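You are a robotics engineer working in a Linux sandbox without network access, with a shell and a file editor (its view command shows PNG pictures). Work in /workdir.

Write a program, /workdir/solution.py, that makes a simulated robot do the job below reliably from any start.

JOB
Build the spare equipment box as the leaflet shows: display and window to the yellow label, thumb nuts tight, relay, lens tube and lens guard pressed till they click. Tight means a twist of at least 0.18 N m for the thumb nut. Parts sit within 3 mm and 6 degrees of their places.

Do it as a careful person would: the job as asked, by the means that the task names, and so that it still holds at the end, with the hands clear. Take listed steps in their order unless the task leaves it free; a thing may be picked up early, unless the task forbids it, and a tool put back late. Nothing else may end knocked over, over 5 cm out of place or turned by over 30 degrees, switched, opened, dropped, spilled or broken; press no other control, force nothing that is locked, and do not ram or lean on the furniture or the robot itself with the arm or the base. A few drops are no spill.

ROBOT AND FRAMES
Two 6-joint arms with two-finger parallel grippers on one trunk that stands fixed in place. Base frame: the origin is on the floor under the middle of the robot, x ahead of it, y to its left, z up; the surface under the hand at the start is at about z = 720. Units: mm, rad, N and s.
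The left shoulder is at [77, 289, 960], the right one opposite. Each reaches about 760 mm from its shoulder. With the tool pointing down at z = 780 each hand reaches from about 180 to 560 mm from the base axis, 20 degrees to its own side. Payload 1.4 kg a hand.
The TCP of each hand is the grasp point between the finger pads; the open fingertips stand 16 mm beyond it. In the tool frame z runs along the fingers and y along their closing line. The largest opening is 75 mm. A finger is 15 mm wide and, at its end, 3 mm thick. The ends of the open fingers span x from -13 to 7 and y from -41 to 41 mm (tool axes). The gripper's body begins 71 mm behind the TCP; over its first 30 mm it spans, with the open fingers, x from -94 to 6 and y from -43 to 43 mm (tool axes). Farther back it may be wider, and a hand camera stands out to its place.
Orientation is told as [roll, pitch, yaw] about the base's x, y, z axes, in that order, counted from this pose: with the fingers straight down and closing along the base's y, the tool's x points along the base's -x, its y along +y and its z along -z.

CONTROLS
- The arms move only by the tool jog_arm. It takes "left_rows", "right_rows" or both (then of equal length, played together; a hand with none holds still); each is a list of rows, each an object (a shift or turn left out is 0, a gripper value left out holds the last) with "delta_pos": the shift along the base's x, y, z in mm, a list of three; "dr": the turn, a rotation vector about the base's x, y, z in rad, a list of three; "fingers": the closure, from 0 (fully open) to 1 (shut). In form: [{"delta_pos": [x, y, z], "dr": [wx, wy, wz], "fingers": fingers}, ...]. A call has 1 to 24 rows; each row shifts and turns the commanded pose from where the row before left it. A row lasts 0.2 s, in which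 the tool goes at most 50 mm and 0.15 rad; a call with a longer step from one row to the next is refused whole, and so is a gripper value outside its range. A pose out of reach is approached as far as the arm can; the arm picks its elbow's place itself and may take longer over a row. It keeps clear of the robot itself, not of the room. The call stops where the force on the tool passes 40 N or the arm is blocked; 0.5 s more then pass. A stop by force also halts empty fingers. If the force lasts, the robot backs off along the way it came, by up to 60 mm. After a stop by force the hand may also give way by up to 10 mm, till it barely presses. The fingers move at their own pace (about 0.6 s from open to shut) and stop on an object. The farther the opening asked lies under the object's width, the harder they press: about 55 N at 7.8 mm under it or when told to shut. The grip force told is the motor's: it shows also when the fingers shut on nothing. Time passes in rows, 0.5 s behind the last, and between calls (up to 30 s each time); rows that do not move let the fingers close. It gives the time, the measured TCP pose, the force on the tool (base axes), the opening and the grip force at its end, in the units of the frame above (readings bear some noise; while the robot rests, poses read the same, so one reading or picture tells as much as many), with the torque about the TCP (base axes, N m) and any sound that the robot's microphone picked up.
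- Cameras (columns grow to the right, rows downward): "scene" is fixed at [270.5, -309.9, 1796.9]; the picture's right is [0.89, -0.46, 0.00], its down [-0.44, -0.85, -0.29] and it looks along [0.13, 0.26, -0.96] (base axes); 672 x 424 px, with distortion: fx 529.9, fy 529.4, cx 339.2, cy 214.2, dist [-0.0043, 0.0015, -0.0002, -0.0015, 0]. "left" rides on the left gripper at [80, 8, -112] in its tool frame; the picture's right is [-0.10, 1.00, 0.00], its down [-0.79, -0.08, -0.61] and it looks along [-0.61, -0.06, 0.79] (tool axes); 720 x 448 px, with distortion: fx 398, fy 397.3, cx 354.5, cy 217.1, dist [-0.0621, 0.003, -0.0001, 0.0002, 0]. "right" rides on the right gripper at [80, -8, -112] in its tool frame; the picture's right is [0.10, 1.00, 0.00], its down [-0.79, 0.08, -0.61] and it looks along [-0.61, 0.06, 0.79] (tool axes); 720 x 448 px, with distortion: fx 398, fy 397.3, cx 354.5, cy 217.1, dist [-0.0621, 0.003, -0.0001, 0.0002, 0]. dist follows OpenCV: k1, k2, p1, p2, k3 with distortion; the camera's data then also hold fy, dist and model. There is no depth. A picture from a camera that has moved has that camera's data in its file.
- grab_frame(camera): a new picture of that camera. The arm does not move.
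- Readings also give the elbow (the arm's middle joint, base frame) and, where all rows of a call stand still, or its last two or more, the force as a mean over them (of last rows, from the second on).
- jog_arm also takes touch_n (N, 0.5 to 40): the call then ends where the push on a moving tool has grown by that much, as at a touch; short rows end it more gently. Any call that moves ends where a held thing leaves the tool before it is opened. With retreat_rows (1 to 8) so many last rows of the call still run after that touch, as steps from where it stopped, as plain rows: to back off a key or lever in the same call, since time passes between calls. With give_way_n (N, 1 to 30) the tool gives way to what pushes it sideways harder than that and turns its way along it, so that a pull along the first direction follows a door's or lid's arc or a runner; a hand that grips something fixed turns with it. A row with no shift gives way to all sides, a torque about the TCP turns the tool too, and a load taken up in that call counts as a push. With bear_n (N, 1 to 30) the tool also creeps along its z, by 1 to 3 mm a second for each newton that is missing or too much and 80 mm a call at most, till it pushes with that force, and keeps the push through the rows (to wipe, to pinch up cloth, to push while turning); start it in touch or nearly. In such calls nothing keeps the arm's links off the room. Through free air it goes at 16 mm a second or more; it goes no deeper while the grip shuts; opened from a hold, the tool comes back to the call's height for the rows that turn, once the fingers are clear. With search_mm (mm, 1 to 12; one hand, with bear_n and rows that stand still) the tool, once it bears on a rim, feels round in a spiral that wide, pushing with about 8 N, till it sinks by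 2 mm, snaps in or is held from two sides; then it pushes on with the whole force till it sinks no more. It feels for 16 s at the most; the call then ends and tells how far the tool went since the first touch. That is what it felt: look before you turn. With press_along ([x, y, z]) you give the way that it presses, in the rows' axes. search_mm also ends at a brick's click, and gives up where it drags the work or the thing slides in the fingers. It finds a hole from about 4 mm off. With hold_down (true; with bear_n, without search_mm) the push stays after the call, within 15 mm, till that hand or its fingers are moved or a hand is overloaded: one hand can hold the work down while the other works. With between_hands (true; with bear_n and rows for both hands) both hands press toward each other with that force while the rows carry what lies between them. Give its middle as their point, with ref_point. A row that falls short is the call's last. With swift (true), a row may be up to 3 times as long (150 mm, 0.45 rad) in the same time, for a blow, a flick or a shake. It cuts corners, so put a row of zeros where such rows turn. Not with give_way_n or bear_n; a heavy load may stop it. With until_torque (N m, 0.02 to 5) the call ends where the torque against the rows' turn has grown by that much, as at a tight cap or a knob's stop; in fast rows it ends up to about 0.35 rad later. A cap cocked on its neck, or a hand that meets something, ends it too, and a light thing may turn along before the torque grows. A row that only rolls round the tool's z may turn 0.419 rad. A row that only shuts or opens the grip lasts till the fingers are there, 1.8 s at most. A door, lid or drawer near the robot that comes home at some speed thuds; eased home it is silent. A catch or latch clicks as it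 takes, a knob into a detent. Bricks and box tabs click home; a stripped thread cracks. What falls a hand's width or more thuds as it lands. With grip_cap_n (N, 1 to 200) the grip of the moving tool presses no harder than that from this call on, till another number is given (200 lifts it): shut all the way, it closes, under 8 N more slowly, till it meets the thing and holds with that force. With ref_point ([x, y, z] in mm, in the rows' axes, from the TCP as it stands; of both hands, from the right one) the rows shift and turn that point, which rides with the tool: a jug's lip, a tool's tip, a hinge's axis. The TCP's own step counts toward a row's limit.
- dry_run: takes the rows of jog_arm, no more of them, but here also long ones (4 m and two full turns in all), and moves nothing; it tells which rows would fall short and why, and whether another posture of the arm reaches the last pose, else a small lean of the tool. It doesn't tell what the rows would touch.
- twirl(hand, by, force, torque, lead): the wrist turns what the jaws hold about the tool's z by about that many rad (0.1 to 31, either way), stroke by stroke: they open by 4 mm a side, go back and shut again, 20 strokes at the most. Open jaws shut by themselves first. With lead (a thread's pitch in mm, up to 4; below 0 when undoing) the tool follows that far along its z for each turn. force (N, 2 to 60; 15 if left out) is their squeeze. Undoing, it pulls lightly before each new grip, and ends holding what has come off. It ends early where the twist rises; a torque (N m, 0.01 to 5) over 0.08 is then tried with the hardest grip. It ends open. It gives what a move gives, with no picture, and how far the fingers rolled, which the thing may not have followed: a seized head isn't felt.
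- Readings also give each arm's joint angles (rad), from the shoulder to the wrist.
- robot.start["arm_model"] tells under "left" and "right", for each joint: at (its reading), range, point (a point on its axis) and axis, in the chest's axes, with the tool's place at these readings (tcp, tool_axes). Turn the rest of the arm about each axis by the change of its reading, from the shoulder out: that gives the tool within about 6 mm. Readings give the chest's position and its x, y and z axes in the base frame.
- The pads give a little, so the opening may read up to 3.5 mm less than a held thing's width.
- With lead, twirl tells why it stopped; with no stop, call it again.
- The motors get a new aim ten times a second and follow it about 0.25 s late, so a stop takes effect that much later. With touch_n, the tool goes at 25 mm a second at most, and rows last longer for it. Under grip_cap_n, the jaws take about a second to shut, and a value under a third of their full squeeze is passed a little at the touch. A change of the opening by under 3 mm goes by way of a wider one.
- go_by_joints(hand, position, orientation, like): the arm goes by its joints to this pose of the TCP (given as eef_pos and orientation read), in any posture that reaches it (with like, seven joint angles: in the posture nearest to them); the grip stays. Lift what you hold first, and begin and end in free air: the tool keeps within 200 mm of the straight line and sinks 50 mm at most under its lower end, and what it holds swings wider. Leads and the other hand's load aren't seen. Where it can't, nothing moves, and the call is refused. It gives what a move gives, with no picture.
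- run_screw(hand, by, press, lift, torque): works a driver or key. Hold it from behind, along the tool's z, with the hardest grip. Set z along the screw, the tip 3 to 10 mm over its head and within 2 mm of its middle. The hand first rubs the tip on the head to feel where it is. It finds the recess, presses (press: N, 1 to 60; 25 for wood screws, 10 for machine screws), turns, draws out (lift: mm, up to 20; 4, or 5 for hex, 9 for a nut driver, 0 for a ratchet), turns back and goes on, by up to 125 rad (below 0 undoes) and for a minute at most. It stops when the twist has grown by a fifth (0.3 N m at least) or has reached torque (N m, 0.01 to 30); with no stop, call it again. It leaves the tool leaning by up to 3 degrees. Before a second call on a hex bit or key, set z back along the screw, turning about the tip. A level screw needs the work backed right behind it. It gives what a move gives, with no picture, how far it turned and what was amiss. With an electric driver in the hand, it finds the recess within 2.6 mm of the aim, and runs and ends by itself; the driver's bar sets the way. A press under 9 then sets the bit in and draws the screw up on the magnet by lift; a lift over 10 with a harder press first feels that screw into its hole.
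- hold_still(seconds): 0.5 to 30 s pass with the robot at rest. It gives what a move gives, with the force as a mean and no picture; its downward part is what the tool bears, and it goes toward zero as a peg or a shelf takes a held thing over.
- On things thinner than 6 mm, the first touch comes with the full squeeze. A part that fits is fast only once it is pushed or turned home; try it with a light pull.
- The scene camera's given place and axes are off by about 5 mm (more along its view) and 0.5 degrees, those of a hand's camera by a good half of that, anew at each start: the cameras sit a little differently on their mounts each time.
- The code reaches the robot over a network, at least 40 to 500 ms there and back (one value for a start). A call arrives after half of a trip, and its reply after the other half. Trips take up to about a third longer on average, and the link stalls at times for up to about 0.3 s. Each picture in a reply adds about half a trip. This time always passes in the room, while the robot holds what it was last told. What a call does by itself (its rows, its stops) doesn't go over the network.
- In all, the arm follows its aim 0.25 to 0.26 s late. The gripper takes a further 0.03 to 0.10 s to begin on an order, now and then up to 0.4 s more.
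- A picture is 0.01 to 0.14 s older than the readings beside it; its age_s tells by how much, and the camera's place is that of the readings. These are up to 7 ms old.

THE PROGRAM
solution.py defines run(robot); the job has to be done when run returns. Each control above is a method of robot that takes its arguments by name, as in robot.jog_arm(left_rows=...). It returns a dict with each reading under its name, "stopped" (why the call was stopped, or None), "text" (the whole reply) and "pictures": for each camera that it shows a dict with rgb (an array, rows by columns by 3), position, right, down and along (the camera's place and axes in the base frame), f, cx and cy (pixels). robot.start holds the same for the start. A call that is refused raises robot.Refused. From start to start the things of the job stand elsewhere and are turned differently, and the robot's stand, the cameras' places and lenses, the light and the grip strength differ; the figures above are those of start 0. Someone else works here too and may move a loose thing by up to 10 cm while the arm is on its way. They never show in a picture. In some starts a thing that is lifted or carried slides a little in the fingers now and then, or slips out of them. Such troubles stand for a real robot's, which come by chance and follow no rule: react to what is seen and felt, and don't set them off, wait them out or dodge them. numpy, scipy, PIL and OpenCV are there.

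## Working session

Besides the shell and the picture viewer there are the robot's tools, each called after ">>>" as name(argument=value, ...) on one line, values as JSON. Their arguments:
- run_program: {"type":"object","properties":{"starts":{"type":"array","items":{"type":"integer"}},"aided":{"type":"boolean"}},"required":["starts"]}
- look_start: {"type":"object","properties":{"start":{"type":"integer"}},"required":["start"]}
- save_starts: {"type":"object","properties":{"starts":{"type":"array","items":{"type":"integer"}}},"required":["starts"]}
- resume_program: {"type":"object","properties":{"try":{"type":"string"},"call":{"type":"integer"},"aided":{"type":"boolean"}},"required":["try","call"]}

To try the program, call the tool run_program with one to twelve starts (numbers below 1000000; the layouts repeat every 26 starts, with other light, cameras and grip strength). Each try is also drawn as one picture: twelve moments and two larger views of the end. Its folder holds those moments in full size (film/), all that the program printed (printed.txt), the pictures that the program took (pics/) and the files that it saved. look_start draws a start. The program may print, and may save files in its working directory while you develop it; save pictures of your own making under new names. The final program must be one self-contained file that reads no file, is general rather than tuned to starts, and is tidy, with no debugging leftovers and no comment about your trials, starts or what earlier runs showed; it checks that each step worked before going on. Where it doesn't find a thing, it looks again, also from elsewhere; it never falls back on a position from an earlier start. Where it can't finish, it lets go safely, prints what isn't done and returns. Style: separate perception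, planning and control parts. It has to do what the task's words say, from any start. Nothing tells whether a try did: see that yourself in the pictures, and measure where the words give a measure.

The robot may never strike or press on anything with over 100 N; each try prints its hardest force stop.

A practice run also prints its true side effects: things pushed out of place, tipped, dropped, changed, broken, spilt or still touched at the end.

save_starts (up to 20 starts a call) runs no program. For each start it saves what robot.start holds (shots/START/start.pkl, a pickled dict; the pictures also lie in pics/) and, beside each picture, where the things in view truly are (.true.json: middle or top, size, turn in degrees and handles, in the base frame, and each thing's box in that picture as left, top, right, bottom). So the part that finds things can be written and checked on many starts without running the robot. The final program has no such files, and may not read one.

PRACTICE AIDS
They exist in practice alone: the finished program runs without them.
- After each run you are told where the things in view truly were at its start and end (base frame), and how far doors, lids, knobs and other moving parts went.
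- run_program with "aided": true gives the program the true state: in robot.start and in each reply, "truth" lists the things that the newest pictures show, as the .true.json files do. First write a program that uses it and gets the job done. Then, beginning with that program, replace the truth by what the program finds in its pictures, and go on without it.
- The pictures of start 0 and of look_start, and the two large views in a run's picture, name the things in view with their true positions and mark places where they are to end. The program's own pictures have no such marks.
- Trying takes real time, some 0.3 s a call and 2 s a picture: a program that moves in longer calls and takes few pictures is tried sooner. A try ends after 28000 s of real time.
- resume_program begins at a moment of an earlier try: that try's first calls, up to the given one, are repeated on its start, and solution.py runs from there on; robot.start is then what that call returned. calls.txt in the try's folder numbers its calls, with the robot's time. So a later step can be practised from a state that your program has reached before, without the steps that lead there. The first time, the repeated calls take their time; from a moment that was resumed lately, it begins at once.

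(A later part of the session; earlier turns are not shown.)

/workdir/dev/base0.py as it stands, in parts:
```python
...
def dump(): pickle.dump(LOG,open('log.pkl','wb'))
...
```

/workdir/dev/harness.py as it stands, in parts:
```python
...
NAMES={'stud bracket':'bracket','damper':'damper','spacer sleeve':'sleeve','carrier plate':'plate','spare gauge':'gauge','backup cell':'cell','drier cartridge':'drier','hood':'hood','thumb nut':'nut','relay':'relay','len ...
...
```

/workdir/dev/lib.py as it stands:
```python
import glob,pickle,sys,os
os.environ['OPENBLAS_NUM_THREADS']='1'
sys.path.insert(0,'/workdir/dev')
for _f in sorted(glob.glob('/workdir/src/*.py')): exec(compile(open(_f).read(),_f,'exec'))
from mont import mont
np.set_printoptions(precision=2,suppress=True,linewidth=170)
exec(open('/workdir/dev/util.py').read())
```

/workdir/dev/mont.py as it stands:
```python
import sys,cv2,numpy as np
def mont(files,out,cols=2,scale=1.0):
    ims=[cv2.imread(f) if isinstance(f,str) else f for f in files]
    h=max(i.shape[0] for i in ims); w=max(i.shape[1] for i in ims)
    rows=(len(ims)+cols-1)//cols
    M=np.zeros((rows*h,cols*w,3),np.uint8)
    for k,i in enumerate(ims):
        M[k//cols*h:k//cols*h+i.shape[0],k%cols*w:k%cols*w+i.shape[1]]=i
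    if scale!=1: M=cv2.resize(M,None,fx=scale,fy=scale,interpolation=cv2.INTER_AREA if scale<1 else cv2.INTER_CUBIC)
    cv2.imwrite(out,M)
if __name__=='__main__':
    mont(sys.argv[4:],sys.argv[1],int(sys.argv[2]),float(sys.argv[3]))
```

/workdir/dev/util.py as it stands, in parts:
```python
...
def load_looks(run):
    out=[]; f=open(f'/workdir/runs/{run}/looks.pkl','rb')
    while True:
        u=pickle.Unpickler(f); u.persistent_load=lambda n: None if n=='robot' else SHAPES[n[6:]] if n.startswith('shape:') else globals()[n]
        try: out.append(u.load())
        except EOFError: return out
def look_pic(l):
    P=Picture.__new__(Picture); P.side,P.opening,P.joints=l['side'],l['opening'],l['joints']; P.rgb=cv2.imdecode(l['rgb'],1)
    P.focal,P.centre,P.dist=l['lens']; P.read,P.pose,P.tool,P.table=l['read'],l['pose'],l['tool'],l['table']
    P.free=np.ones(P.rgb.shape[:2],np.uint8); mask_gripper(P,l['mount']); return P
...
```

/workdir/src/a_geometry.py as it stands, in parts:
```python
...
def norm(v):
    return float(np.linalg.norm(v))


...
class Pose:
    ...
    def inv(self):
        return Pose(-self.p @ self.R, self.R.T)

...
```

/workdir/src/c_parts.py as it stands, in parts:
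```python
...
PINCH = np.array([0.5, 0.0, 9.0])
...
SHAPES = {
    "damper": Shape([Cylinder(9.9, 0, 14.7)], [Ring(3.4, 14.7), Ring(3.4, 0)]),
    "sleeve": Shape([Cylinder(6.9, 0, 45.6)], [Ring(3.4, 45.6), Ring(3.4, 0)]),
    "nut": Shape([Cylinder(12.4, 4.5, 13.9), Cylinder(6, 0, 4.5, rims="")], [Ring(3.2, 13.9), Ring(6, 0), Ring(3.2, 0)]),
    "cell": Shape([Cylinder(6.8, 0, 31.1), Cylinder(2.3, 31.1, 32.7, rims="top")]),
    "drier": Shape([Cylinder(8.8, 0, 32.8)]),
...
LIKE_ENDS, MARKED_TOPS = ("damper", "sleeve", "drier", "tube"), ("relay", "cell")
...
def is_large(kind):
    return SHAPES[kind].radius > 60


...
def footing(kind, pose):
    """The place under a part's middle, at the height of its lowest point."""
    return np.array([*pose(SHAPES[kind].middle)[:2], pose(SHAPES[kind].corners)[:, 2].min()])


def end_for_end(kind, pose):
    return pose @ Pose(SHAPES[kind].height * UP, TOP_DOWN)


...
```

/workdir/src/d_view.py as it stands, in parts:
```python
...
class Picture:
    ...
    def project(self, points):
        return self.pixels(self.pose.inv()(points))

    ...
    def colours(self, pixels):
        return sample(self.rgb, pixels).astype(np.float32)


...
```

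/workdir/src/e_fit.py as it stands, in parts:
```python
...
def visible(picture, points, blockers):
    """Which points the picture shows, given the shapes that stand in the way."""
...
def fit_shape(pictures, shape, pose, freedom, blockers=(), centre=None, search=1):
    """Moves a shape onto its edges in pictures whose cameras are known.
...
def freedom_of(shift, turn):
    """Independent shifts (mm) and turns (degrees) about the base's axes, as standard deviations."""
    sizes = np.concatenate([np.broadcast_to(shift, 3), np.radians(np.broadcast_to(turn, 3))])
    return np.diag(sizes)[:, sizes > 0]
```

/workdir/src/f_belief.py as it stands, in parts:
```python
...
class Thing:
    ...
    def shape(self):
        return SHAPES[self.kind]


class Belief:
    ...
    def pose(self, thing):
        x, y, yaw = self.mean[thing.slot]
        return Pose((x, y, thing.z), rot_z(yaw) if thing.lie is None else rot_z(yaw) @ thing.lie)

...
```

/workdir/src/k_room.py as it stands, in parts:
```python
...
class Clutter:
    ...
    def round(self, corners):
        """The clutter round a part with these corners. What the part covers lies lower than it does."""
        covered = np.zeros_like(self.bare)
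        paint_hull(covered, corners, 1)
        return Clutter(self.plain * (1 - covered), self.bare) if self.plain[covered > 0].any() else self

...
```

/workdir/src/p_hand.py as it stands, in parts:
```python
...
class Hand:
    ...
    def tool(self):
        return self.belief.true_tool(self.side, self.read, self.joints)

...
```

```bash
cd /workdir; cat > dev/held.py <<'EOF'
# held.py: every held sequence with its pictures and the truth -> /tmp/held.pkl ; prints the ones that truly moved in the fingers
exec(open('/workdir/dev/lib.py').read())
def sequences(run):
    L=load_looks(run); cur=None
    for a,b in zip(L,L[1:]):
        if b['held']:
            kind=b['held'][0]
            if not a['held'] or cur is None:
                p=min([p for k,w,p in a['things'] if k==kind],key=lambda p:norm(p.p-a['tool'].p))
                cur=dict(run=run,kind=kind,first=a,seen=a['pose'].inv()@p,looks=[]); yield cur
            cur['looks'].append(b)
        else: cur=None
def truth_for(l,kind,pose):
    c=[t for t in l['truth'] if NAMES.get(t['name'])==kind and norm(np.array(t['centre'][:2])-pose(SHAPES[kind].middle)[:2])<15 and abs(t['foot_top_z'][0]-footing(kind,pose)[2])<30]
    return min(c,key=lambda t:norm(np.array(t['centre'][:2])-pose.p[:2])) if c else None
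def errs(l,kind,pose):
    t=truth_for(l,kind,pose)
    if t is None: return None
    return footing(kind,pose)[2]-t['foot_top_z'][0], np.degrees(pose.lean)-t['tilt']
RUNS=[r for r in sorted(os.listdir('/workdir/runs')) if r[:3] in('030','032','033','034','035') and os.path.exists(f'/workdir/runs/{r}/looks.pkl')]
if __name__=='__main__':
  for run in RUNS:
    for s in list(sequences(run)):
        rows=[(l['call'],errs(l,s['kind'],l['pose']@s['seen']),errs(l,s['kind'],l['pose']@l['held'][1])) for l in s['looks']]
        rows=[r for r in rows if r[1] and r[2]]
        if any(abs(r[1][0])>2.2 or abs(r[1][1])>2.5 or abs(r[2][0])>2.2 or abs(r[2][1])>2.5 for r in rows):
            print(run,s['kind'],' '.join(f"{c}:{a[0]:.0f},{a[1]:.0f}|{b[0]:.0f},{b[1]:.0f}" for c,a,b in rows[:9]))
EOF
python dev/held.py
```

```text
030_start52 plate 284:23,-11|4,-3
030_start52 plate 301:1,0|1,0 303:2,0|2,0 305:2,0|2,0 308:1,0|0,0
030_start52 cell 373:-0,0|-0,1 375:-1,0|-1,0 377:-1,0|-1,0 379:-1,0|-0,3
030_start56 plate 313:5,-0|1,0 315:4,-1|1,-1 317:4,-1|0,-1 320:3,1|0,0
030_start58 cell 404:0,0|0,0 406:-1,0|-1,0 408:0,0|-0,0 410:-1,0|-2,7
032_start65 sleeve 76:-1,0|-0,4
032_start67 cell 151:-3,1|-3,1
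032_start67 nut 260:6,0|6,0
032_start67 nut 283:2,-0|2,-0
032_start67 tube 342:-0,-179|-1,-177
032_start69 nut 314:7,0|7,0
032_start69 nut 342:4,-1|4,-1
032_start70 nut 131:5,-0|5,0
032_start70 nut 167:3,0|1,2
032_start70 damper 374:3,0|3,0
032_start77 plate 335:4,-1|2,-1
032_start81 plate 92:12,-5|2,-3
032_start81 nut 132:4,0|3,0
032_start81 cell 264:2,0|-3,-4
032_start85 cell 267:2,-180|2,-180
032_start87 drier 170:1,180|1,180
032_start87 cell 683:2,-0|-4,-4
032_start87 cell 770:3,0|2,-0
032_start87 cell 855:2,-179|2,-166 860:2,-2|-8,11
033_start103 plate 284:7,-3|-0,-1
033_start103 drier 520:0,0|-0,0 522:-0,0|-1,0 524:-1,0|-1,0 526:-1,0|-0,3
033_start103 sleeve 579:4,0|1,0 581:3,-0|0,-0 583:3,0|1,-1 586:3,-0|0,-1
033_start103 hood 726:14,-2|1,0 728:7,3|0,0 730:6,3|0,0 732:4,3|-2,0
033_start107 plate 352:10,-5|1,-3
033_start107 gauge 423:-3,90|-3,89
033_start107 cell 495:-1,0|-1,0 497:-0,0|-0,0 499:-1,0|-1,0 501:-1,0|-2,6
033_start107 drier 516:-1,-1|-1,-1 518:-1,0|-1,0 520:-0,-1|-0,-1 522:-1,-1|-0,3
033_start107 sleeve 617:-0,0|-0,1 619:0,0|0,0 621:2,0|0,0 624:2,0|1,1
033_start111 plate 381:4,-1|2,-0 383:1,2|1,0 385:-1,3|1,0 388:-0,3|1,0
033_start111 cell 465:0,0|0,0 467:-0,0|-2,7 469:1,1|-0,-6 471:1,-0|-0,-2 473:0,0|0,-11 475:0,0|-0,-10 477:0,1|0,-11 479:1,1|0,-11 481:1,-0|0,-12
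033_start79 cell 317:1,0|1,0 319:1,0|0,1 321:-0,0|-2,3 323:0,-0|-1,-2 325:-0,-0|-1,-4 327:-0,-0|-1,2
033_start80 plate 295:20,-9|2,-1
033_start80 cell 402:-0,0|-0,0 404:-0,0|-0,0 406:-0,1|-0,2 408:-1,1|1,5
033_start89 drier 441:-0,0|-0,0 443:0,0|0,0 445:-0,0|-1,8 447:-0,0|-1,7
033_start89 hood 631:-1,0|-2,1 633:-1,-0|-1,-1 635:-1,-0|-1,-1 637:-1,-0|-1,-1
033_start90 sleeve 107:7,-1|-2,-0
033_start90 plate 296:6,-3|1,-1
033_start91 damper 233:-2,-1|1,0
033_start91 plate 276:19,-8|9,-4
033_start91 cell 378:-0,0|-0,0 380:-0,0|-1,0 382:0,0|1,3 384:-0,0|1,6
033_start91 drier 398:0,0|0,0 400:0,-0|0,-1 402:-0,0|-0,0 404:-1,0|1,4
033_start92 plate 317:21,-9|6,-2
033_start92 cell 441:0,0|0,0 443:1,0|0,0 445:-0,0|-0,0 447:-0,0|-1,7
033_start92 hood 672:0,0|1,0 674:0,0|1,0 676:-1,0|-2,1 678:-1,0|-2,1
033_start93 cell 449:-0,0|-0,0 451:-0,0|-0,0 453:-0,0|-0,0 455:-1,0|-0,3
033_start93 drier 486:-2,0|-2,1 488:-2,-0|-2,-1 490:-2,-0|-2,-1 492:-2,-0|-2,-1
033_start97 gauge 73:4,-3|0,-1
033_start97 plate 306:3,-1|0,-0
033_start97 drier 429:-0,0|-0,0 431:-1,-1|-1,-1 433:-0,-1|2,-1 435:-1,-1|3,1 438:0,0|-11,0 440:-0,0|-11,3 442:-0,0|-11,3
033_start97 hood 600:-0,-0|0,-1 602:-0,-0|1,-1 604:-1,-0|-0,-0 606:-2,0|-2,1
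```

```bash
cd /workdir; cat > dev/held2.py <<'EOF'
exec(open('/workdir/dev/held.py').read().split("if __name__")[0])
from multiprocessing import Pool
def job(run):
    out=[]
    for s in list(sequences(run)):
        kind=s['kind']; shape=SHAPES[kind]; seen=s['seen']
        if is_large(kind): continue
        P0=look_pic(s['first']); f0=fit_shape([P0],shape,P0.pose@seen,freedom_of(0.05,0.05),search=0)
        for l in s['looks']:
            P=look_pic(l); pose=P.pose@seen; e=errs(l,kind,pose)
            if e is None: continue
            fr=lambda a,b: np.kron(np.eye(2),P.tool.R)@freedom_of(a,b)
            stay=fit_shape([P],shape,pose,fr((0.3,0.3,0.3),(0.2,0.5,0.2)),centre=P.tool(PINCH),search=0)
            slid=fit_shape([P],shape,pose,freedom_of((0.3,0.3,4.5),0.4),centre=P.tool(PINCH))
            out.append((run,l['call'],kind,e[0],f0.score,stay.score,stay.count,slid.score,slid.count,(pose(shape.middle)-slid.pose(shape.middle))[2],(pose(shape.middle)-stay.pose(shape.middle))[2],np.degrees(pose.lean)))
    return out
if __name__=='__main__':
    with Pool(2) as p: R=sum(p.map(job,RUNS,1),[])
    pickle.dump(R,open('/tmp/held2.pkl','wb'))
    for r in R:
        if abs(r[3])>2.2 or (abs(r[9])>1.5 and r[7]>r[5]+0.03): print('%s %d %s true dz %.1f | first %.2f stay %.2f/%d slid %.2f/%d dz %.1f (%.1f) lean %.0f'%r)
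    print(len(R))
EOF
time python dev/held2.py
```

```text
032_start65 76 sleeve true dz -1.2 | first 0.51 stay 0.43/45 slid 0.74/43 dz -1.7 (0.2) lean 0
032_start67 151 cell true dz -3.0 | first 0.57 stay 0.76/38 slid 0.80/38 dz 1.6 (0.1) lean 1
032_start67 260 nut true dz 6.0 | first 0.65 stay 0.49/83 slid 0.53/84 dz -0.3 (-0.0) lean 90
032_start67 283 nut true dz 2.3 | first 0.72 stay 0.63/48 slid 0.69/49 dz 4.0 (-0.0) lean 1
032_start69 314 nut true dz 6.9 | first 0.43 stay 0.48/81 slid 0.50/81 dz -1.1 (-0.0) lean 90
032_start69 342 nut true dz 3.8 | first 0.65 stay 0.64/52 slid 0.73/53 dz 2.3 (0.1) lean 0
032_start70 131 nut true dz 4.6 | first 0.58 stay 0.60/80 slid 0.56/81 dz -1.9 (-0.0) lean 91
032_start70 167 nut true dz 3.5 | first 0.52 stay 0.43/40 slid 0.39/45 dz 0.2 (-0.0) lean 0
032_start70 374 damper true dz 2.9 | first 0.88 stay 0.86/16 slid 0.86/16 dz 0.1 (0.0) lean 90
032_start81 132 nut true dz 3.5 | first 0.62 stay 0.58/49 slid 0.61/49 dz 0.5 (0.1) lean 0
032_start81 264 cell true dz 2.4 | first 0.45 stay 0.35/45 slid 0.35/45 dz -0.2 (-0.1) lean 90
032_start85 267 cell true dz 1.8 | first 0.56 stay 0.48/39 slid 0.54/39 dz -1.6 (-0.1) lean 0
032_start87 683 cell true dz 2.3 | first 0.45 stay 0.35/43 slid 0.31/43 dz 1.6 (-0.0) lean 90
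032_start87 770 cell true dz 2.5 | first 0.42 stay 0.38/42 slid 0.38/42 dz 0.5 (0.1) lean 90
032_start87 855 cell true dz 1.9 | first 0.48 stay 0.36/35 slid 0.42/34 dz -1.9 (-0.1) lean 0
033_start103 579 sleeve true dz 3.6 | first 0.68 stay 0.55/49 slid 0.63/50 dz 2.4 (0.6) lean 0
033_start103 581 sleeve true dz 2.7 | first 0.68 stay 0.72/49 slid 0.74/50 dz 2.2 (0.7) lean 1
033_start103 583 sleeve true dz 3.3 | first 0.68 stay 0.72/49 slid 0.73/50 dz 2.2 (0.7) lean 1
033_start103 586 sleeve true dz 2.7 | first 0.68 stay 0.41/49 slid 0.55/50 dz 2.4 (0.3) lean 2
033_start107 423 gauge true dz -2.7 | first 0.57 stay 0.64/120 slid 0.55/118 dz -2.7 (-0.3) lean 90
033_start107 621 sleeve true dz 1.8 | first 0.69 stay 0.67/49 slid 0.82/50 dz 1.8 (0.2) lean 0
033_start107 624 sleeve true dz 2.4 | first 0.69 stay 0.59/48 slid 0.74/51 dz 3.1 (0.4) lean 0
033_start90 107 sleeve true dz 7.1 | first 0.80 stay 0.42/56 slid 0.64/61 dz 6.7 (-0.1) lean 0
033_start91 233 damper true dz -2.4 | first 0.23 stay 0.11/55 slid 0.58/50 dz -3.2 (0.0) lean 0
033_start91 505 sleeve true dz -1.2 | first 0.40 stay 0.56/43 slid 0.68/41 dz -1.5 (-0.1) lean 0
033_start93 488 drier true dz -2.4 | first 0.75 stay 0.65/32 slid 0.51/47 dz 11.3 (-0.1) lean 1
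033_start93 490 drier true dz -2.3 | first 0.75 stay 0.57/32 slid 0.56/31 dz -0.6 (-0.2) lean 1
033_start93 492 drier true dz -2.5 | first 0.75 stay 0.45/31 slid 0.35/29 dz -4.0 (-0.1) lean 1
033_start97 73 gauge true dz 3.7 | first 0.55 stay 0.50/171 slid 0.63/172 dz 2.0 (1.0) lean 0
033_start97 433 drier true dz -0.4 | first 0.58 stay 0.42/32 slid 0.62/30 dz -2.8 (-0.1) lean 0
033_start97 435 drier true dz -1.1 | first 0.58 stay 0.34/32 slid 0.49/29 dz -5.5 (-0.1) lean 0
914
real	1m27.843s
user	2m28.727s
sys	0m3.884s
```

```bash
cd /workdir; grep -n "\.up\b" src/*.py; python - <<'EOF'
import re,glob,collections
C=collections.defaultdict(list)
for f in sorted(glob.glob('/workdir/runs/03[03]_start*/log.txt')):
    cur=None
    for l in open(f):
        m=re.search(r'\]\s+enter \w+ Seat\((\w+)',l)
        if m: cur=[m[1],0,f.split('/')[-2][4:],l.split()[0][1:]]; C[m[1]].append(cur)
        elif cur and re.search(r'~ jog_a . 1[12] ',l): cur[1]+=1
        elif re.search(r'push_home|screw |TROUBLE',l): cur=None
for k,v in C.items(): print(k,collections.Counter(c[1] for c in v),[(c[2],c[3],c[1]) for c in v if c[1]>1])
EOF
```

```text
src/l_grips.py:284:    pose = Pose(pose.p, tipping(pose.R @ grip.up, UP) @ pose.R)
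damper Counter({1: 41, 2: 23}) [('start52', '178', 2), ('start56', '228', 2), ('start56', '269', 2), ('start57', '226', 2), ('start57', '270', 2), ('start58', '192', 2), ('start58', '230', 2), ('start60', '323', 2), ('start107', '271', 2), ('start79', '165', 2), ('start79', '210', 2), ('start80', '203', 2), ('start80', '251', 2), ('start89', '190', 2), ('start89', '234', 2), ('start89', '272', 2), ('start90', '220', 2), ('start90', '258', 2), ('start91', '211', 2), ('start92', '256', 2), ('start93', '324', 2), ('start97', '216', 2), ('start97', '240', 2)]
plate Counter({1: 14}) []
gauge Counter({1: 14}) []
relay Counter({1: 15}) []
cell Counter({1: 12, 10: 1, 2: 1}) [('start111', '465', 10), ('start79', '317', 2)]
drier Counter({1: 11, 2: 1}) [('start97', '429', 2)]
tube Counter({1: 12}) []
sleeve Counter({1: 45, 2: 3}) [('start52', '489', 2), ('start79', '504', 2), ('start92', '504', 2)]
hood Counter({1: 12}) []
nut Counter({1: 43, 2: 3, 3: 2}) [('start58', '801', 2), ('start103', '1000', 2), ('start79', '792', 2), ('start89', '739', 3), ('start89', '934', 3)]
guard Counter({1: 10, 2: 2}) [('start79', '1031', 2), ('start90', '1037', 2)]
```

```bash
cd /workdir; awk -F'[][ ]' '$2>=335 && $2<=400' runs/033_start103/log.txt | cut -c1-250; awk -F'[][ ]' '$2>=935 && $2<=965' runs/033_start89/log.txt | cut -c1-250
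```

```text
[335 709s]    look gauge#6:0.68/151[-0.5  0.3] plate#5:0.80/371[-0.7  0.1] bracket#0:0.66/146[-0.6 -0.2] nut#19:0.76/15[-13.9  70.8] | low:  tool [354.7 -38.  828.6]
[335 709s] CHECKPOINT gauge real 1594s cpu 145s pics 131
[335 709s] fit Seat(relay (-31.0, 29.3, 4.4))
[335 709s]  bring Seat(relay (-31.0, 29.3, 4.4))
[335 709s]   -> M(relay#7 G(right w18 t0 h302 o38 c0.1 at[ 429. -424.  750.] ) -> P([297.  -10.4 759.4] y36) h36)
[335 709s]  pick relay#7 G(right w18 t0 h302 o38 c0.1 at[ 429. -424.  750.] )
[335 709s]   park left
[336 715s]     ~ jog_a r 20 [  74.2 -392.2  -31.3]  at [429.9, -426.4, 803.6] F [-0.2, -0.1, 1.5] M [0.02, 0.04, 0.01] op 37.5  
[337 715s]     look relay#7:0.80/76 sleeve#12:0.66/86[-0.4  0.8] | low:  tool [ 430.4 -423.9  802.6]
[338 718s]     ~ jog_a r 3 [ -0.7   0.  -31.5]  at [429.1, -426.4, 772.1] F [0.1, 0.0, 1.0] M [0.03, -0.03, -0.04] op 37.5  
[339 718s]     look relay#7:0.81/120 sleeve#12:0.63/97[-0.4  0.7] | low:  tool [ 429.6 -423.6  771.2]
[340 720s]     ~ jog_a r 2 [ -0.2  -0.4 -20.7]  at [427.0, -426.4, 750.7] F [-5.1, 1.6, 2.2] M [0.0, -0.02, 0.01] op 37.5  
[341 720s]     look relay#7:0.71/132 sleeve#12:0.60/100[-0.4  0.7] | low:  tool [ 427.9 -423.6  750. ]
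[342 722s]     ~ jog_a r 2 [0. 0. 0.]  at [427.3, -426.3, 750.7] F [-1.1, 1.0, 0.5] M [0.03, 0.04, -0.01] op 16.7  
[343 722s]     look relay#7:0.75/55 sleeve#12:0.60/100[-0.4  0.7] | low:  tool [ 428.1 -423.6  749.9]
[344 724s]     ~ jog_a r 2 [-0.2  0.4 19.9]  at [428.0, -425.8, 767.8] F [0.1, 0.1, -1.6] M [0.01, -0.05, -0.01] op 16.7  
[344 724s]  park left
[345 729s]    ~ jog_a r 24 [-96.2 387.1 114.2]  at [444.2, -299.1, 882.7] F [-1.1, -0.1, 0.0] M [0.01, 0.01, -0.01] op 0.2 stopped in row 15 (right hand): the held thing left the tool; the commanded pose is now the measured one heard: thud | stopped 
[345 729s]  TROUBLE the relay slipped from the fingers
[345 729s] fit Seat(relay (-31.0, 29.3, 4.4))
[345 729s]  seek relay#7
[345 729s]   park left
[346 731s]     ~ jog_a r 8 [-48.1   7.9  30.2]  at [397.2, -291.9, 911.8] F [2.8, -0.2, -0.5] M [-0.04, -0.01, 0.02] op 0.2  
[347 731s]     look nut#16:0.78/54[60.6 47.5] nut#17:0.81/53[-0.8 -0.3] nut#19:0.81/51[-13.9  70.8] sleeve#12:0.60/59[-0.4  0.7] | low:  tool [ 396.6 -292.3  910.6]
[347 731s]   park left
[348 736s]     ~ jog_a r 12 [ 12.1 -39.6   1.2]  at [408.6, -330.3, 913.7] F [-1.7, -0.8, 0.9] M [0.0, 0.04, 0.01] op 0.2  
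[349 736s]     look nut#16:0.56/57[60.6 47.5] nut#17:0.78/52[-0.8 -0.3] sleeve#12:0.61/62[-0.3  0.6] nut#19:0.78/41[-13.9  70.8] | low:  tool [ 407.5 -329.8  912.3]
[349 736s]   park left
[350 744s]     ~ jog_a r 21 [12.2 74.6 -0.6]  at [420.3, -255.5, 913.9] F [0.6, 0.3, 1.3] M [-0.02, -0.01, 0.0] op 0.2  
[351 744s]     look nut#17:0.72/53[-0.8 -0.3] nut#19:0.73/54[-13.9  70.8] nut#16:0.74/53[60.6 47.5] sleeve#12:0.59/11[-0.3  0.6] | low:  tool [ 419.8 -256.5  912.8]
[351 744s]   adopt relay#7 P([ 494.9 -450.   721.1] y127) [pic pic pic]
[351 744s]    face relay#7 [pic pic pic]
[351 744s]  bring Seat(relay (-31.0, 29.3, 4.4))
[351 744s]   -> M(relay#7 G(right w18 t0 h306 o38 c0.1 at[ 495. -450.  751.] ) -> P([297.  -10.5 759.4] y36) h36)
[351 744s]  pick relay#7 G(right w18 t0 h306 o38 c0.1 at[ 495. -450.  751.] )
[351 744s]   park left
[352 752s]     ~ jog_a r 11 [  75.1 -195.5 -110.5]  at [496.7, -451.0, 806.6] F [2.2, -0.6, 2.0] M [0.01, 0.08, 0.0] op 38.0  
[353 752s]     look relay#7:0.85/74 | low:  tool [ 496.  -450.   804.9]
[354 755s]     ~ jog_a r 3 [ -1.    0.  -32.4]  at [494.8, -452.4, 772.9] F [5.6, -2.6, -0.6] M [0.03, 0.04, 0.0] op 38.0  
[355 755s]     look relay#7:0.81/120 | low:  tool [ 494.4 -450.1  770.7]
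[356 757s]     ~ jog_a r 2 [  0.2  -0.3 -20. ]  at [494.8, -451.6, 752.1] F [-4.0, 1.6, -0.4] M [0.01, 0.0, -0.01] op 38.0  
[357 757s]     look relay#7:0.73/135 | low:  tool [ 494.5 -450.1  751.1]
[358 759s]     ~ jog_a r 2 [0. 0. 0.]  at [494.7, -451.6, 752.2] F [-3.0, 1.0, 0.7] M [0.02, 0.02, -0.01] op 17.1  
[359 759s]     look relay#7:0.75/61 sleeve#12:0.82/2[-0.3  0.7] | low:  tool [ 494.4 -450.1  751.5]
[360 761s]     ~ jog_a r 2 [-0.1  0.3 20.1]  at [493.9, -451.3, 769.2] F [-2.1, 0.9, -0.8] M [-0.03, -0.06, -0.05] op 17.1  
[360 761s]  park left
[361 767s]    ~ jog_a r 24 [-130.   401.9  114.8]  at [362.4, -50.1, 887.7] F [6.1, 4.5, 0.5] M [0.0, 0.02, 0.02] op 17.1  
[362 770s]    ~ jog_a r 9 [-68.2  43.9 -61.9]  at [297.8, -6.8, 824.7] F [-0.2, 0.4, 1.3] M [-0.04, 0.03, -0.02] op 17.1  
[363 770s]    look plate#5:0.73/283[-0.8  0. ] damper#2:0.57/7[-0.7 -0.2] gauge#6:0.61/125[-0.5  0.3] damper#3:0.84/6[-0.6 -0. ] | low:  tool [297.8 -11.  821.6]
[363 770s]  enter right Seat(relay (-31.0, 29.3, 4.4))
[364 774s]     ~ jog_a r 9 [ -0.6   1.2 -22.1]  at [296.0, -4.8, 802.2] F [0.1, -0.1, 0.6] M [-0.04, 0.01, 0.04] op 17.1  
[365 774s]     look plate#5:0.73/299[-0.8  0. ] damper#2:0.72/8[-0.8 -0.2] gauge#6:0.60/126[-0.4  0.3] bracket#0:0.69/138[-0.7 -0.2] | low:  tool [296.6  -9.6 799.2]
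[366 778s]     ~ jog_a r 12 [  0.8  -0.2 -10.4]  at [296.2, -5.7, 793.8] F [-0.5, -0.4, 4.7] M [-0.03, 0.0, -0.02] op 17.1  
[367 778s]     look plate#5:0.74/312[-0.8 -0. ] damper#2:0.65/9[-0.8 -0.2] gauge#6:0.60/126[-0.4  0.3] bracket#0:0.69/123[-0.7 -0.2] | low:  tool [296.6 -10.6 790.9]
[367 778s]   sink right Seat(relay (-31.0, 29.3, 4.4))
[368 781s]      ~ jog_a r 3 [-0.   0.1 -5.3]  at [295.4, -6.1, 792.5] F [2.1, 2.9, 14.5] M [-0.08, 0.03, -0.02] op 17.1  
[369 781s]      look plate#5:0.72/311[-0.9 -0.1] damper#2:0.48/9[-0.8 -0.3] gauge#6:0.58/125[-0.4  0.2] bracket#0:0.69/123[-0.8 -0.3] | low:  tool [296.4 -10.8 790.2]
[369 781s]    -> True
[369 781s]  push_home right Seat(relay (-31.0, 29.3, 4.4))
[370 785s]     ~ jog_a r 10 [0. 0. 0.] {'bear_n': np.int64(20)} at [294.4, -6.5, 791.6] F [1.9, 1.4, 20.6] M [-0.06, -0.02, 0.01] op 17.1  
[371 786s]     ~ jog_a r 2 [0.  0.  6.7]  at [294.8, -6.4, 792.5] F [-1.9, -1.9, 10.9] M [-0.06, 0.03, -0.06] op 17.1  
[372 786s]     look plate#5:0.73/304[-0.7  0.1] damper#2:0.60/9[-0.7 -0. ] gauge#6:0.58/125[-0.2  0.5] bracket#0:0.70/121[-0.6 -0.1] | low:  tool [296.1 -10.9 790.6]
[373 790s]     ~ jog_a r 10 [0. 0. 0.] {'bear_n': np.int64(28)} at [292.9, -8.2, 789.6] F [1.5, 1.0, 28.1] M [-0.1, -0.08, -0.02] op 17.1  
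[374 791s]     ~ jog_a r 2 [0.  0.  9.3]  at [294.6, -6.4, 792.0] F [0.8, 0.9, 17.0] M [-0.08, -0.01, 0.04] op 17.1  
[375 791s]     look plate#5:0.72/304[-0.7  0.1] damper#2:0.46/9[-0.7 -0. ] gauge#6:0.58/125[-0.2  0.5] bracket#0:0.70/121[-0.7 -0.1] | low:  tool [296.1 -11.  790.4]
[375 791s]   TROUBLE 32 is not a number from 1 to 30
[376 794s]   ~ jog_a r 3 [ 0.2 -0.1 30.5]  at [295.9, -4.7, 813.4] F [0.4, 0.5, -2.6] M [0.02, -0.01, -0.01] op 17.1  
[376 794s] set_aside right
[376 794s]  put_down M(relay#7 G(right w18 t0 h306 o28 c0.1 at[ 496. -451.  751.] ) -> P([ 482.6 -452.2  720.5] y160 LEAN2) h-20)
[376 794s]   park left
[377 800s]     ~ jog_a r 24 [ 196.8 -397.8   56. ]  at [492.9, -403.2, 870.7] F [8.9, -2.1, -0.4] M [0.01, 0.05, 0.06] op 17.1  
[378 803s]     ~ jog_a r 9 [  -9.9  -50.1 -106.5]  at [484.1, -452.8, 764.5] F [0.2, -0.9, 1.8] M [0.03, 0.03, -0.02] op 17.1  
[379 803s]     look sleeve#12:0.61/97[-0.4  0.6] hood#15:0.75/10[-0.5  0.1] | low:  tool [ 484.3 -450.   762.9]
[380 805s]     ~ jog_a r 1 [-1.7 -1.6 -9.6]  at [481.3, -453.2, 753.9] F [7.6, -1.6, -2.7] M [-0.02, 0.07, -0.04] op 17.1  
[381 807s]     ~ jog_a r 2 [ 0.3 -0.8 -3.4]  at [481.4, -454.0, 752.4] F [-2.5, 1.5, 1.7] M [-0.05, 0.02, -0.04] op 17.1  
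[382 808s]     ~ jog_a r 2 [0. 0. 0.]  at [481.3, -454.3, 752.5] F [-2.8, 1.4, 1.0] M [0.0, -0.01, -0.02] op 28.3  
[383 810s]     ~ jog_a r 4 [-0.4  0.1 36.3]  at [481.6, -455.3, 787.0] F [-2.7, 2.0, -0.3] M [0.03, -0.04, -0.02] op 28.3  
[384 810s]     look relay#7:0.79/111 sleeve#12:0.62/90[-0.4  0.6] hood#15:0.84/34[-0.5  0.1] | low:  tool [ 482.  -452.3  784.6]
[384 810s] fit Seat(relay (-31.0, 29.3, 4.4))
[384 810s]  bring Seat(relay (-31.0, 29.3, 4.4))
[384 810s]   pick relay#7 G(right w18 t0 h341 o38 c0.0 at[ 482. -451.  750.] )
[384 810s]    park left
[385 813s]      ~ jog_a r 3 [ 0.4  1.3 16.3]  at [480.9, -453.7, 802.5] F [0.5, 1.2, -0.1] M [-0.01, -0.01, 0.0] op 37.8  
[386 813s]      look relay#7:0.73/102 sleeve#12:0.62/86[-0.4  0.6] nut#17:0.41/13[-0.9 -0.3] hood#15:0.80/43[-0.5  0.1] | low:  tool [ 480.8 -452.2  799.7]
[387 815s]      ~ jog_a r 3 [  1.5   1.8 -29. ]  at [483.2, -452.4, 775.9] F [-2.6, 0.7, 0.6] M [0.02, 0.03, -0.01] op 37.8  
[388 815s]      look relay#7:0.71/120 sleeve#12:0.61/93[-0.4  0.6] hood#15:0.82/28[-0.5  0.1] | low:  tool [ 483.1 -451.3  773.2]
[389 817s]      ~ jog_a r 2 [ -0.6   0.5 -22.4]  at [482.0, -452.2, 753.8] F [0.7, -0.6, 0.8] M [-0.01, 0.03, -0.03] op 37.8  
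[390 817s]      look relay#7:0.61/132 sleeve#12:0.57/98[-0.4  0.6] hood#15:0.75/10[-0.5  0.1] | low:  tool [ 482.  -450.3  751.7]
[391 820s]      ~ jog_a r 2 [0. 0. 0.]  at [481.9, -452.1, 753.8] F [-0.3, 0.0, 1.7] M [0.01, 0.01, -0.01] op 17.0  
[392 820s]      look relay#7:0.68/63 sleeve#12:0.57/98[-0.4  0.6] hood#15:0.75/10[-0.5  0.1] | low:  tool [ 482.  -450.1  751.6]
[393 822s]      ~ jog_a r 2 [-0.1  0.2 20.4]  at [482.4, -451.9, 770.6] F [-0.6, 0.5, -1.3] M [-0.04, -0.04, 0.01] op 16.8  
[393 822s]   put_down M(relay#7 G(right w18 t0 h341 o38 c0.0 at[ 482. -451.  750.] ) -> P([ 446. -512.  720.] y151) h-29)
[393 822s]    park left
[394 824s]      ~ jog_a r 6 [-36.1 -62.9   1.7]  at [446.5, -514.1, 774.6] F [-2.5, 1.1, -0.4] M [0.0, -0.04, -0.03] op 16.8  
[395 824s]      look  | low:  tool [ 447.4 -511.4  772.2]
[396 826s]      ~ jog_a r 2 [ -0.2  -0.6 -17.8]  at [447.1, -514.8, 757.9] F [-5.5, 3.4, 1.8] M [0.02, 0.02, 0.02] op 16.8  
[397 828s]      ~ jog_a r 2 [-0.5 -0.1 -5.5]  at [446.6, -515.1, 753.8] F [0.5, -0.6, 3.8] M [-0.01, -0.02, 0.01] op 16.8  
[398 829s]      ~ jog_a r 2 [0. 0. 0.]  at [447.0, -515.3, 754.6] F [-1.1, -0.4, 2.6] M [-0.05, 0.0, -0.04] op 27.6  
[399 831s]      ~ jog_a r 3 [ 0.5  0.  32.7]  at [445.1, -514.5, 782.2] F [-1.7, -0.2, -0.6] M [0.02, -0.03, -0.02] op 27.6  
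[400 831s]      look relay#7:0.77/111 sleeve#12:0.37/8[-0.5  0.6] | low:  tool [ 445.1 -510.8  779.8]
[400 831s]    seek relay#7 60.00
[400 831s]     park left
[935 2062s]     ~ jog_a r 9 [ -2.8   2.  -18. ]  at [267.8, 54.7, 854.0] F [-2.5, -4.5, 0.9] M [-0.02, -0.02, 0.04] op 24.7  
[936 2062s]     look tube#10:0.71/40 nut#16:0.66/50[-106.2  -48.8] hood#15:0.46/171[-1.5  0.1] nut#17:0.10/10[-1.  -0.4] | low:  tool [272.9  35.7 847.6]
[936 2062s]     held P([272.5  35.4 826.7] y173) true [382.0, 83.0] [809.0, 824.0] yaw -23.0 tilt 0 [([345.0, 23.0], -156.0)]
[937 2066s]     ~ jog_a r 12 [  2.2  -0.7 -12.3]  at [271.2, 54.5, 848.4] F [2.5, 4.2, 14.7] M [-0.16, 0.08, 0.0] op 24.7  
[938 2066s]     look tube#10:0.50/30 nut#16:0.63/50[-106.1  -48.5] hood#15:0.49/172[-1.4  0.4] bracket#0:0.09/9[-0.8 -0.6] | low:  tool [276.7  36.  842.8]
[938 2066s]     held P([276.3  35.8 822. ] y173) true [382.0, 83.0] [809.0, 824.0] yaw -23.0 tilt 0 [([345.0, 23.0], -156.0)]
[939 2069s]     ~ jog_a r 9 [-0.9 -0.3  9.9]  at [270.3, 54.5, 852.1] F [-0.8, 0.2, 0.1] M [0.01, -0.03, 0.0] op 24.7  
[940 2069s]     look tube#10:0.60/33 nut#16:0.68/50[-106.1  -48.4] hood#15:0.47/177[-1.4  0.5] nut#17:0.13/7[-0.8 -0.1] | low:  tool [274.9  36.  845.6]
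[940 2069s]     held P([274.6  35.6 824.9] y174) true [382.0, 83.0] [809.0, 824.0] yaw -23.0 tilt 0 [([345.0, 23.0], -156.0)]
[941 2074s]     ~ jog_a r 12 [  0.3  -0.3 -11.5]  at [270.4, 54.6, 847.9] F [3.3, 4.7, 16.2] M [-0.17, 0.13, 0.01] op 24.7  
[942 2074s]     look tube#10:0.55/31 nut#16:0.68/50[-106.   -48.2] hood#15:0.50/174[-1.4  0.7] bracket#0:0.34/10[-0.8 -0.4] | low:  tool [275.9  36.3 843.1]
[942 2074s]     held P([275.5  36.  822.3] y173) true [382.0, 83.0] [809.0, 824.0] yaw -23.0 tilt 0 [([345.0, 23.0], -156.0)]
[943 2077s]     ~ jog_a r 9 [-0.3  0.1 10.4]  at [270.2, 54.3, 850.7] F [0.4, 0.3, 1.4] M [-0.04, 0.01, -0.01] op 24.7  
[945 2077s]     look tube#10:0.35/24 nut#16:0.55/57[-107.   -49.1] hood#15:0.44/147[-1.4 -3.2] bracket#0:0.62/12[-1.8 -3.3] | low:  tool [274.2  31.6 844.3]
[945 2077s]     held P([273.7  30.7 823.6] y174) true [384.0, 85.0] [809.0, 824.0] yaw -25.0 tilt 0 [([346.0, 26.0], -158.0)]
[946 2082s]     ~ jog_a r 12 [ 1.6  4.3 -9.2]  at [272.1, 58.4, 842.5] F [1.5, 4.4, 4.0] M [-0.22, -0.2, 0.02] op 24.7  
[947 2082s]     look tube#10:0.39/27 nut#16:0.49/53[-107.   -49.1] hood#15:0.47/173[-1.4 -3.2] nut#17:0.13/12[-2.7 -1.9] | low:  tool [275.5  35.7 835.8]
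[947 2082s]     held P([275.1  35.1 815.1] y175) true [384.0, 85.0] [809.0, 824.0] yaw -25.0 tilt 0 [([346.0, 26.0], -158.0)]
[947 2082s]  screw right Seat(nut (58.0, -40.0, 88.5))
[948 2087s]     ~ jog_a r 12 [ 1.4 -2.1  0.7] {'until_torque': np.float64(0.2)} at [271.6, 55.9, 843.0] F [1.0, 1.9, 3.0] M [0.27, -0.28, 0.07] op 24.7  
[949 2088s]     ~ jog_a r 2 [0. 0. 0.]  at [272.0, 56.1, 841.9] F [2.1, 1.6, -0.4] M [0.0, 0.04, 0.03] op 34.8  
[950 2090s]     ~ jog_a r 2 [0. 0. 0.]  at [272.0, 56.0, 841.9] F [0.5, 1.5, 0.5] M [0.01, 0.03, 0.05] op 34.8  
[950 2090s]   TROUBLE row 1 steps farther than a row can; nothing moved
[951 2091s]   ~ jog_a r 3 [-0.9 -1.  29.9]  at [272.7, 55.2, 870.3] F [0.4, 0.5, -2.6] M [0.05, -0.02, -0.03] op 34.8  
[951 2091s] fit Seat(nut (58.0, -40.0, 88.5))
[951 2091s]  retake nut#18 Seat(nut (58.0, -40.0, 88.5))
[951 2091s]   park right
[952 2097s]      ~ jog_a r 24 [ -47.2 -554.1  111.9]  at [225.7, -498.5, 983.5] F [1.7, -0.8, -0.2] M [-0.01, 0.03, -0.06] op 34.8  
[953 2098s]      ~ jog_a r 3 [-18.8  -8.9   1.4]  at [206.8, -507.8, 985.0] F [0.4, -0.8, 0.2] M [-0.02, 0.01, 0.01] op 34.8  
[954 2104s]     ~ jog_a l 23 [  54.2 -473.  -103. ]  at [271.1, 28.7, 881.8] F [1.0, -0.8, 1.9] M [0.01, -0.01, -0.04] op 34.9  
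[955 2104s]     look nut#18:0.57/75[-108.7  -48.3] tube#10:0.75/48 nut#16:0.66/65[-106.8  -49.3] nut#17:0.74/71[-2.  -2.4] | low:  tool [274.9  32.  880. ]
[956 2107s]     ~ jog_a l 3 [  0.6   3.7 -31.2]  at [272.1, 32.7, 850.5] F [0.3, -1.2, 1.5] M [0.0, 0.03, 0.0] op 34.9  
[957 2107s]     look nut#18:0.68/79[-108.4  -48.1] tube#10:0.78/53 nut#16:0.72/54[-106.7  -49.2] hood#15:0.65/72[-0.6 -3.5] | low:  tool [275.1  34.8 848.5]
[958 2109s]     ~ jog_a l 2 [  0.8   1.9 -13.7]  at [272.6, 34.2, 836.6] F [0.0, -0.4, 1.8] M [0.0, 0.06, -0.03] op 34.9  
[959 2109s]     look nut#18:0.65/84[-108.3  -48.1] tube#10:0.78/50 nut#16:0.69/46[-106.7  -49.1] hood#15:0.56/80[-0.6 -3.4] | low:  tool [275.9  36.2 834.8]
[960 2111s]     ~ jog_a l 2 [0. 0. 0.]  at [272.7, 34.3, 836.7] F [-0.7, 1.6, 1.0] M [-0.02, -0.06, 0.0] op 24.3  
[961 2111s]     look nut#18:0.71/53[-108.2  -47.9] tube#10:0.82/58 nut#16:0.68/25[-106.7  -49. ] hood#15:0.67/66[-0.5 -3.4] | low:  tool [276.2  36.4 834.7]
[961 2111s]  screw left Seat(nut (58.0, -40.0, 88.5))
[962 2116s]     ~ jog_a l 12 [-1.4  0.1 -0. ] {'until_torque': np.float64(0.2)} at [271.2, 35.8, 837.1] F [-3.7, 3.8, 1.8] M [-0.28, -0.41, 0.05] op 24.3  
[963 2117s]     ~ jog_a l 2 [0. 0. 0.]  at [271.7, 35.5, 837.0] F [-0.4, 0.6, 0.4] M [0.04, 0.01, 0.03] op 35.2  
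[964 2123s]     ~ jog_a l 23 [ 3.4 -2.2  1.3]  at [273.5, 33.2, 836.3] F [2.5, -1.8, -0.2] M [0.03, 0.02, -0.06] op 35.2  
[965 2123s]     look nut#18:0.61/83[-107.5  -46.3] tube#10:0.27/1 nut#16:0.60/78[-107.5  -47.3] damper#3:0.99/6[-0.9 -3.8] | low: hood#15:0.28/134 tool [274.5  36.1 833.2]
```

```bash
cd /workdir; awk -F'[][ ]' '$2>=400 && $2<=480' runs/033_start103/log.txt | grep -v '~ jog\|park\|  look' | cut -c1-250; grep -n "def right_way_round" -A28 src/*.py | cut -d- -f3- ; python dev/crops.py 033_start103:relay:339:343 033_start103:relay:346:420
```

```text
[400 831s]    seek relay#7 60.00
[404 839s]     adopt relay#7 P([ 449.  -512.4  720. ] y151) [pic pic]
[404 839s]      face relay#7 [pic pic]
[404 839s]   pick relay#7 G(right w17.299999999999983 t52 h331 o37 c2.7 at[ 443. -509.  741.] )
[413 857s]   put_down M(relay#7 G(right w17.299999999999983 t52 h331 o37 c2.7 at[ 443. -509.  741.] ) -> P([ 400.8 -583.9  731.6] y-128 LEAN90) h-128)
[421 874s]    seek relay#7 60.00
[425 885s]     adopt relay#7 P([ 422.3 -559.9  731.6] y-128 LEAN90) [pic pic]
[425 885s]      face relay#7 [pic pic]
[425 885s]   pick relay#7 G(right w17.300000000000068 t-38 h52 o37 c3.1 at[ 417. -567.  738.] )
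[434 903s]   put_down M(relay#7 G(right w17.300000000000068 t-38 h52 o37 c3.1 at[ 417. -567.  738.] ) -> P([ 362. -632.  720.] y-48) h-48)
[442 920s]    seek relay#7 60.00
[446 929s]     adopt relay#7 P([ 366.3 -635.2  720. ] y132) [pic pic]
[446 929s]      face relay#7 [pic pic]
[446 929s]   -> M(relay#7 G(right w18 t0 h312 o38 c0.0 at[ 367. -636.  750.] ) -> P([297.  -10.4 759.4] y36) h36)
[446 929s]  pick relay#7 G(right w18 t0 h312 o38 c0.0 at[ 367. -636.  750.] )
[458 956s]  enter right Seat(relay (-31.0, 29.3, 4.4))
[462 965s]   sink right Seat(relay (-31.0, 29.3, 4.4))
[464 968s]    -> True
[464 968s]  push_home right Seat(relay (-31.0, 29.3, 4.4))
[467 972s] CHECKPOINT relay real 2036s cpu 180s pics 183
[467 972s] fit Seat(cell (3.0, 29.3, 4.4))
[467 972s]  bring Seat(cell (3.0, 29.3, 4.4))
[467 972s]   -> M(cell#8 G(left w14 t0 h-2 o34 c0.0 at[472. 288. 750.] ) -> P([324.1   9.4 759.4] y36) h-48)
[467 972s]  pick cell#8 G(left w14 t0 h-2 o34 c0.0 at[472. 288. 750.] )
[480 1002s]    held P([324.3  11.6 790.7] y-46) true [325.0, 12.0] [792.0, 825.0] yaw 138.0 tilt 0 [([340.0, -16.0], 36.0)]
[480 1002s]  enter left Seat(cell (3.0, 29.3, 4.4))
src/h_survey.py:158:def right_way_round(pictures, kind, pose, before, blockers):
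    """Settles which end of a part is its top if only a mark tells that: lying, as it was before; standing, by the mark."""
    if kind not in MARKED_TOPS:
        return pose
    if toppled(pose):
        return end_for_end(kind, pose) if pose.R[:2, 2] @ before.R[:2, 2] < -0.5 else pose
    patch = pose([(x, y, SHAPES[kind].height) for x, y in itertools.product(np.linspace(-3.5, 3.5, 12), repeat=2)])
    uneven = [np.log(p.colours(p.project(patch)) + 6).std(0).max() for p in pictures
              if p.focal[0] * (p.pose.p[2] - patch[0, 2]) / norm(p.pose.p - patch[0]) ** 2 > 1 and visible(p, patch, blockers).all()]
    return end_for_end(kind, pose) if max(uneven, default=1.0) < 0.1 else pose


def table_pixels(picture):
    """Where the table's colour shows, and the glare into which it fades without an edge."""
    tones = tones_of(picture, cv2.blur(picture.rgb, (3, 3)))
    tinted = likeness(tones, "table") > 0.5
    steps = cv2.morphologyEx(cv2.GaussianBlur(picture.rgb, (0, 0), 1.5), cv2.MORPH_GRADIENT, np.ones((3, 3), np.uint8))
    _, regions = cv2.connectedComponents((steps.max(2) < 7).astype(np.uint8) * picture.free, connectivity=4)
    share = np.bincount(regions.ravel(), tinted.ravel()) / np.bincount(regions.ravel())
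    return tinted | ((regions > 0) & (share[regions] > 0.15) & (tones[2] > 0))


def table_votes(picture, placed):
    """For each pixel, its votes for and against the bare table. A known part counts a little for it."""
    table = table_pixels(picture)
    votes = np.dstack([5 * table, 5 * ~table, ~table]).astype(np.uint8)
    for shape, pose in placed:
        for hull in shape.hulls if in_view(picture, shape, pose) else ():
            outline = cv2.convexHull(np.round(picture.project(pose(hull))).astype(np.int32))
```

View /tmp/a.png

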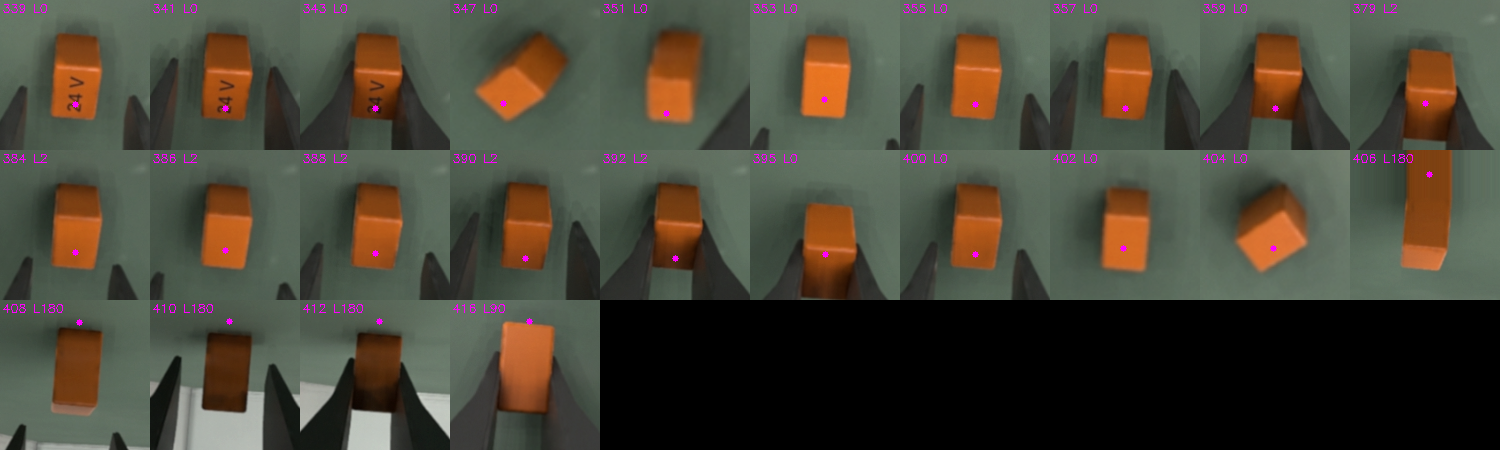

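```bash
cd /workdir; cat > dev/marks.py <<'EOF'
exec(open('/workdir/dev/held.py').read().split("if __name__")[0])
import collections
R=collections.defaultdict(list)
for run in RUNS:
    L=load_looks(run)
    for l in L[30:]:
        P=None
        for k,w,p in l['things']:
            if k in MARKED_TOPS and w=='table' and not 0.3<p.lean<2.8 and not l['held']:
                t=truth_for(l,k,p)
                if t is None or norm(np.array(t['centre'][:2])-p.p[:2])>6 or 20<t['tilt']<160: continue
                if p.lean>2: p=end_for_end(k,p)
                P=P or look_pic(l)
                patch=p([(x, y, SHAPES[k].height) for x, y in itertools.product(np.linspace(-3.5, 3.5, 12), repeat=2)])
                sc=P.focal[0] * (P.pose.p[2] - patch[0, 2]) / norm(P.pose.p - patch[0]) ** 2
                bl=[(SHAPES[a],c) for a,b,c in l['things'] if b in('table','built') and a!=k]
                if sc>1 and visible(P,patch,bl).all():
                    R[k,t['tilt']>90].append((float(np.log(P.colours(P.project(patch)) + 6).std(0).max()),float(sc),run[:3]+run[9:],l['call'],round(float(norm(P.tool.p-p.p)))))
for key,v in R.items():
    v.sort(reverse=bool(key[1])); print(key,len(v)); print('   ',' '.join('%.3f/%.1f/%s:%d/%d'%x for x in v[:14]))
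    near=[x for x in v if x[1]>1.7]; print('  near',len(near),' '.join('%.3f/%.1f/%s:%d/%d'%x for x in near[:10]))
EOF
python dev/marks.py
```

```text
('cell', False) 283
    0.042/1.4/03281:213/189 0.097/1.4/03281:231/183 0.144/1.1/03281:298/199 0.162/1.2/03266:122/220 0.175/2.0/033107:66/84 0.181/2.0/033107:486/82 0.193/1.9/03270:386/109 0.196/2.0/03056:393/82 0.197/2.0/03389:408/84 0.199/2.2/033107:68/52 0.210/2.2/03271:237/53 0.211/1.1/03269:388/209 0.214/2.2/03389:410/53 0.215/2.2/03056:395/52
  near 138 0.175/2.0/033107:66/84 0.181/2.0/033107:486/82 0.193/1.9/03270:386/109 0.196/2.0/03056:393/82 0.197/2.0/03389:408/84 0.199/2.2/033107:68/52 0.210/2.2/03271:237/53 0.214/2.2/03389:410/53 0.215/2.2/03056:395/52 0.217/2.4/03397:400/31
('relay', False) 3
    0.217/1.0/03267:194/32 0.266/1.3/03267:192/52 0.301/1.5/03267:190/83
  near 0 
('cell', True) 5
    0.088/1.2/03285:274/196 0.064/2.4/03285:272/62 0.032/1.2/03285:280/198 0.032/1.2/03285:277/199 0.027/1.2/03285:282/194
  near 1 0.064/2.4/03285:272/62
```

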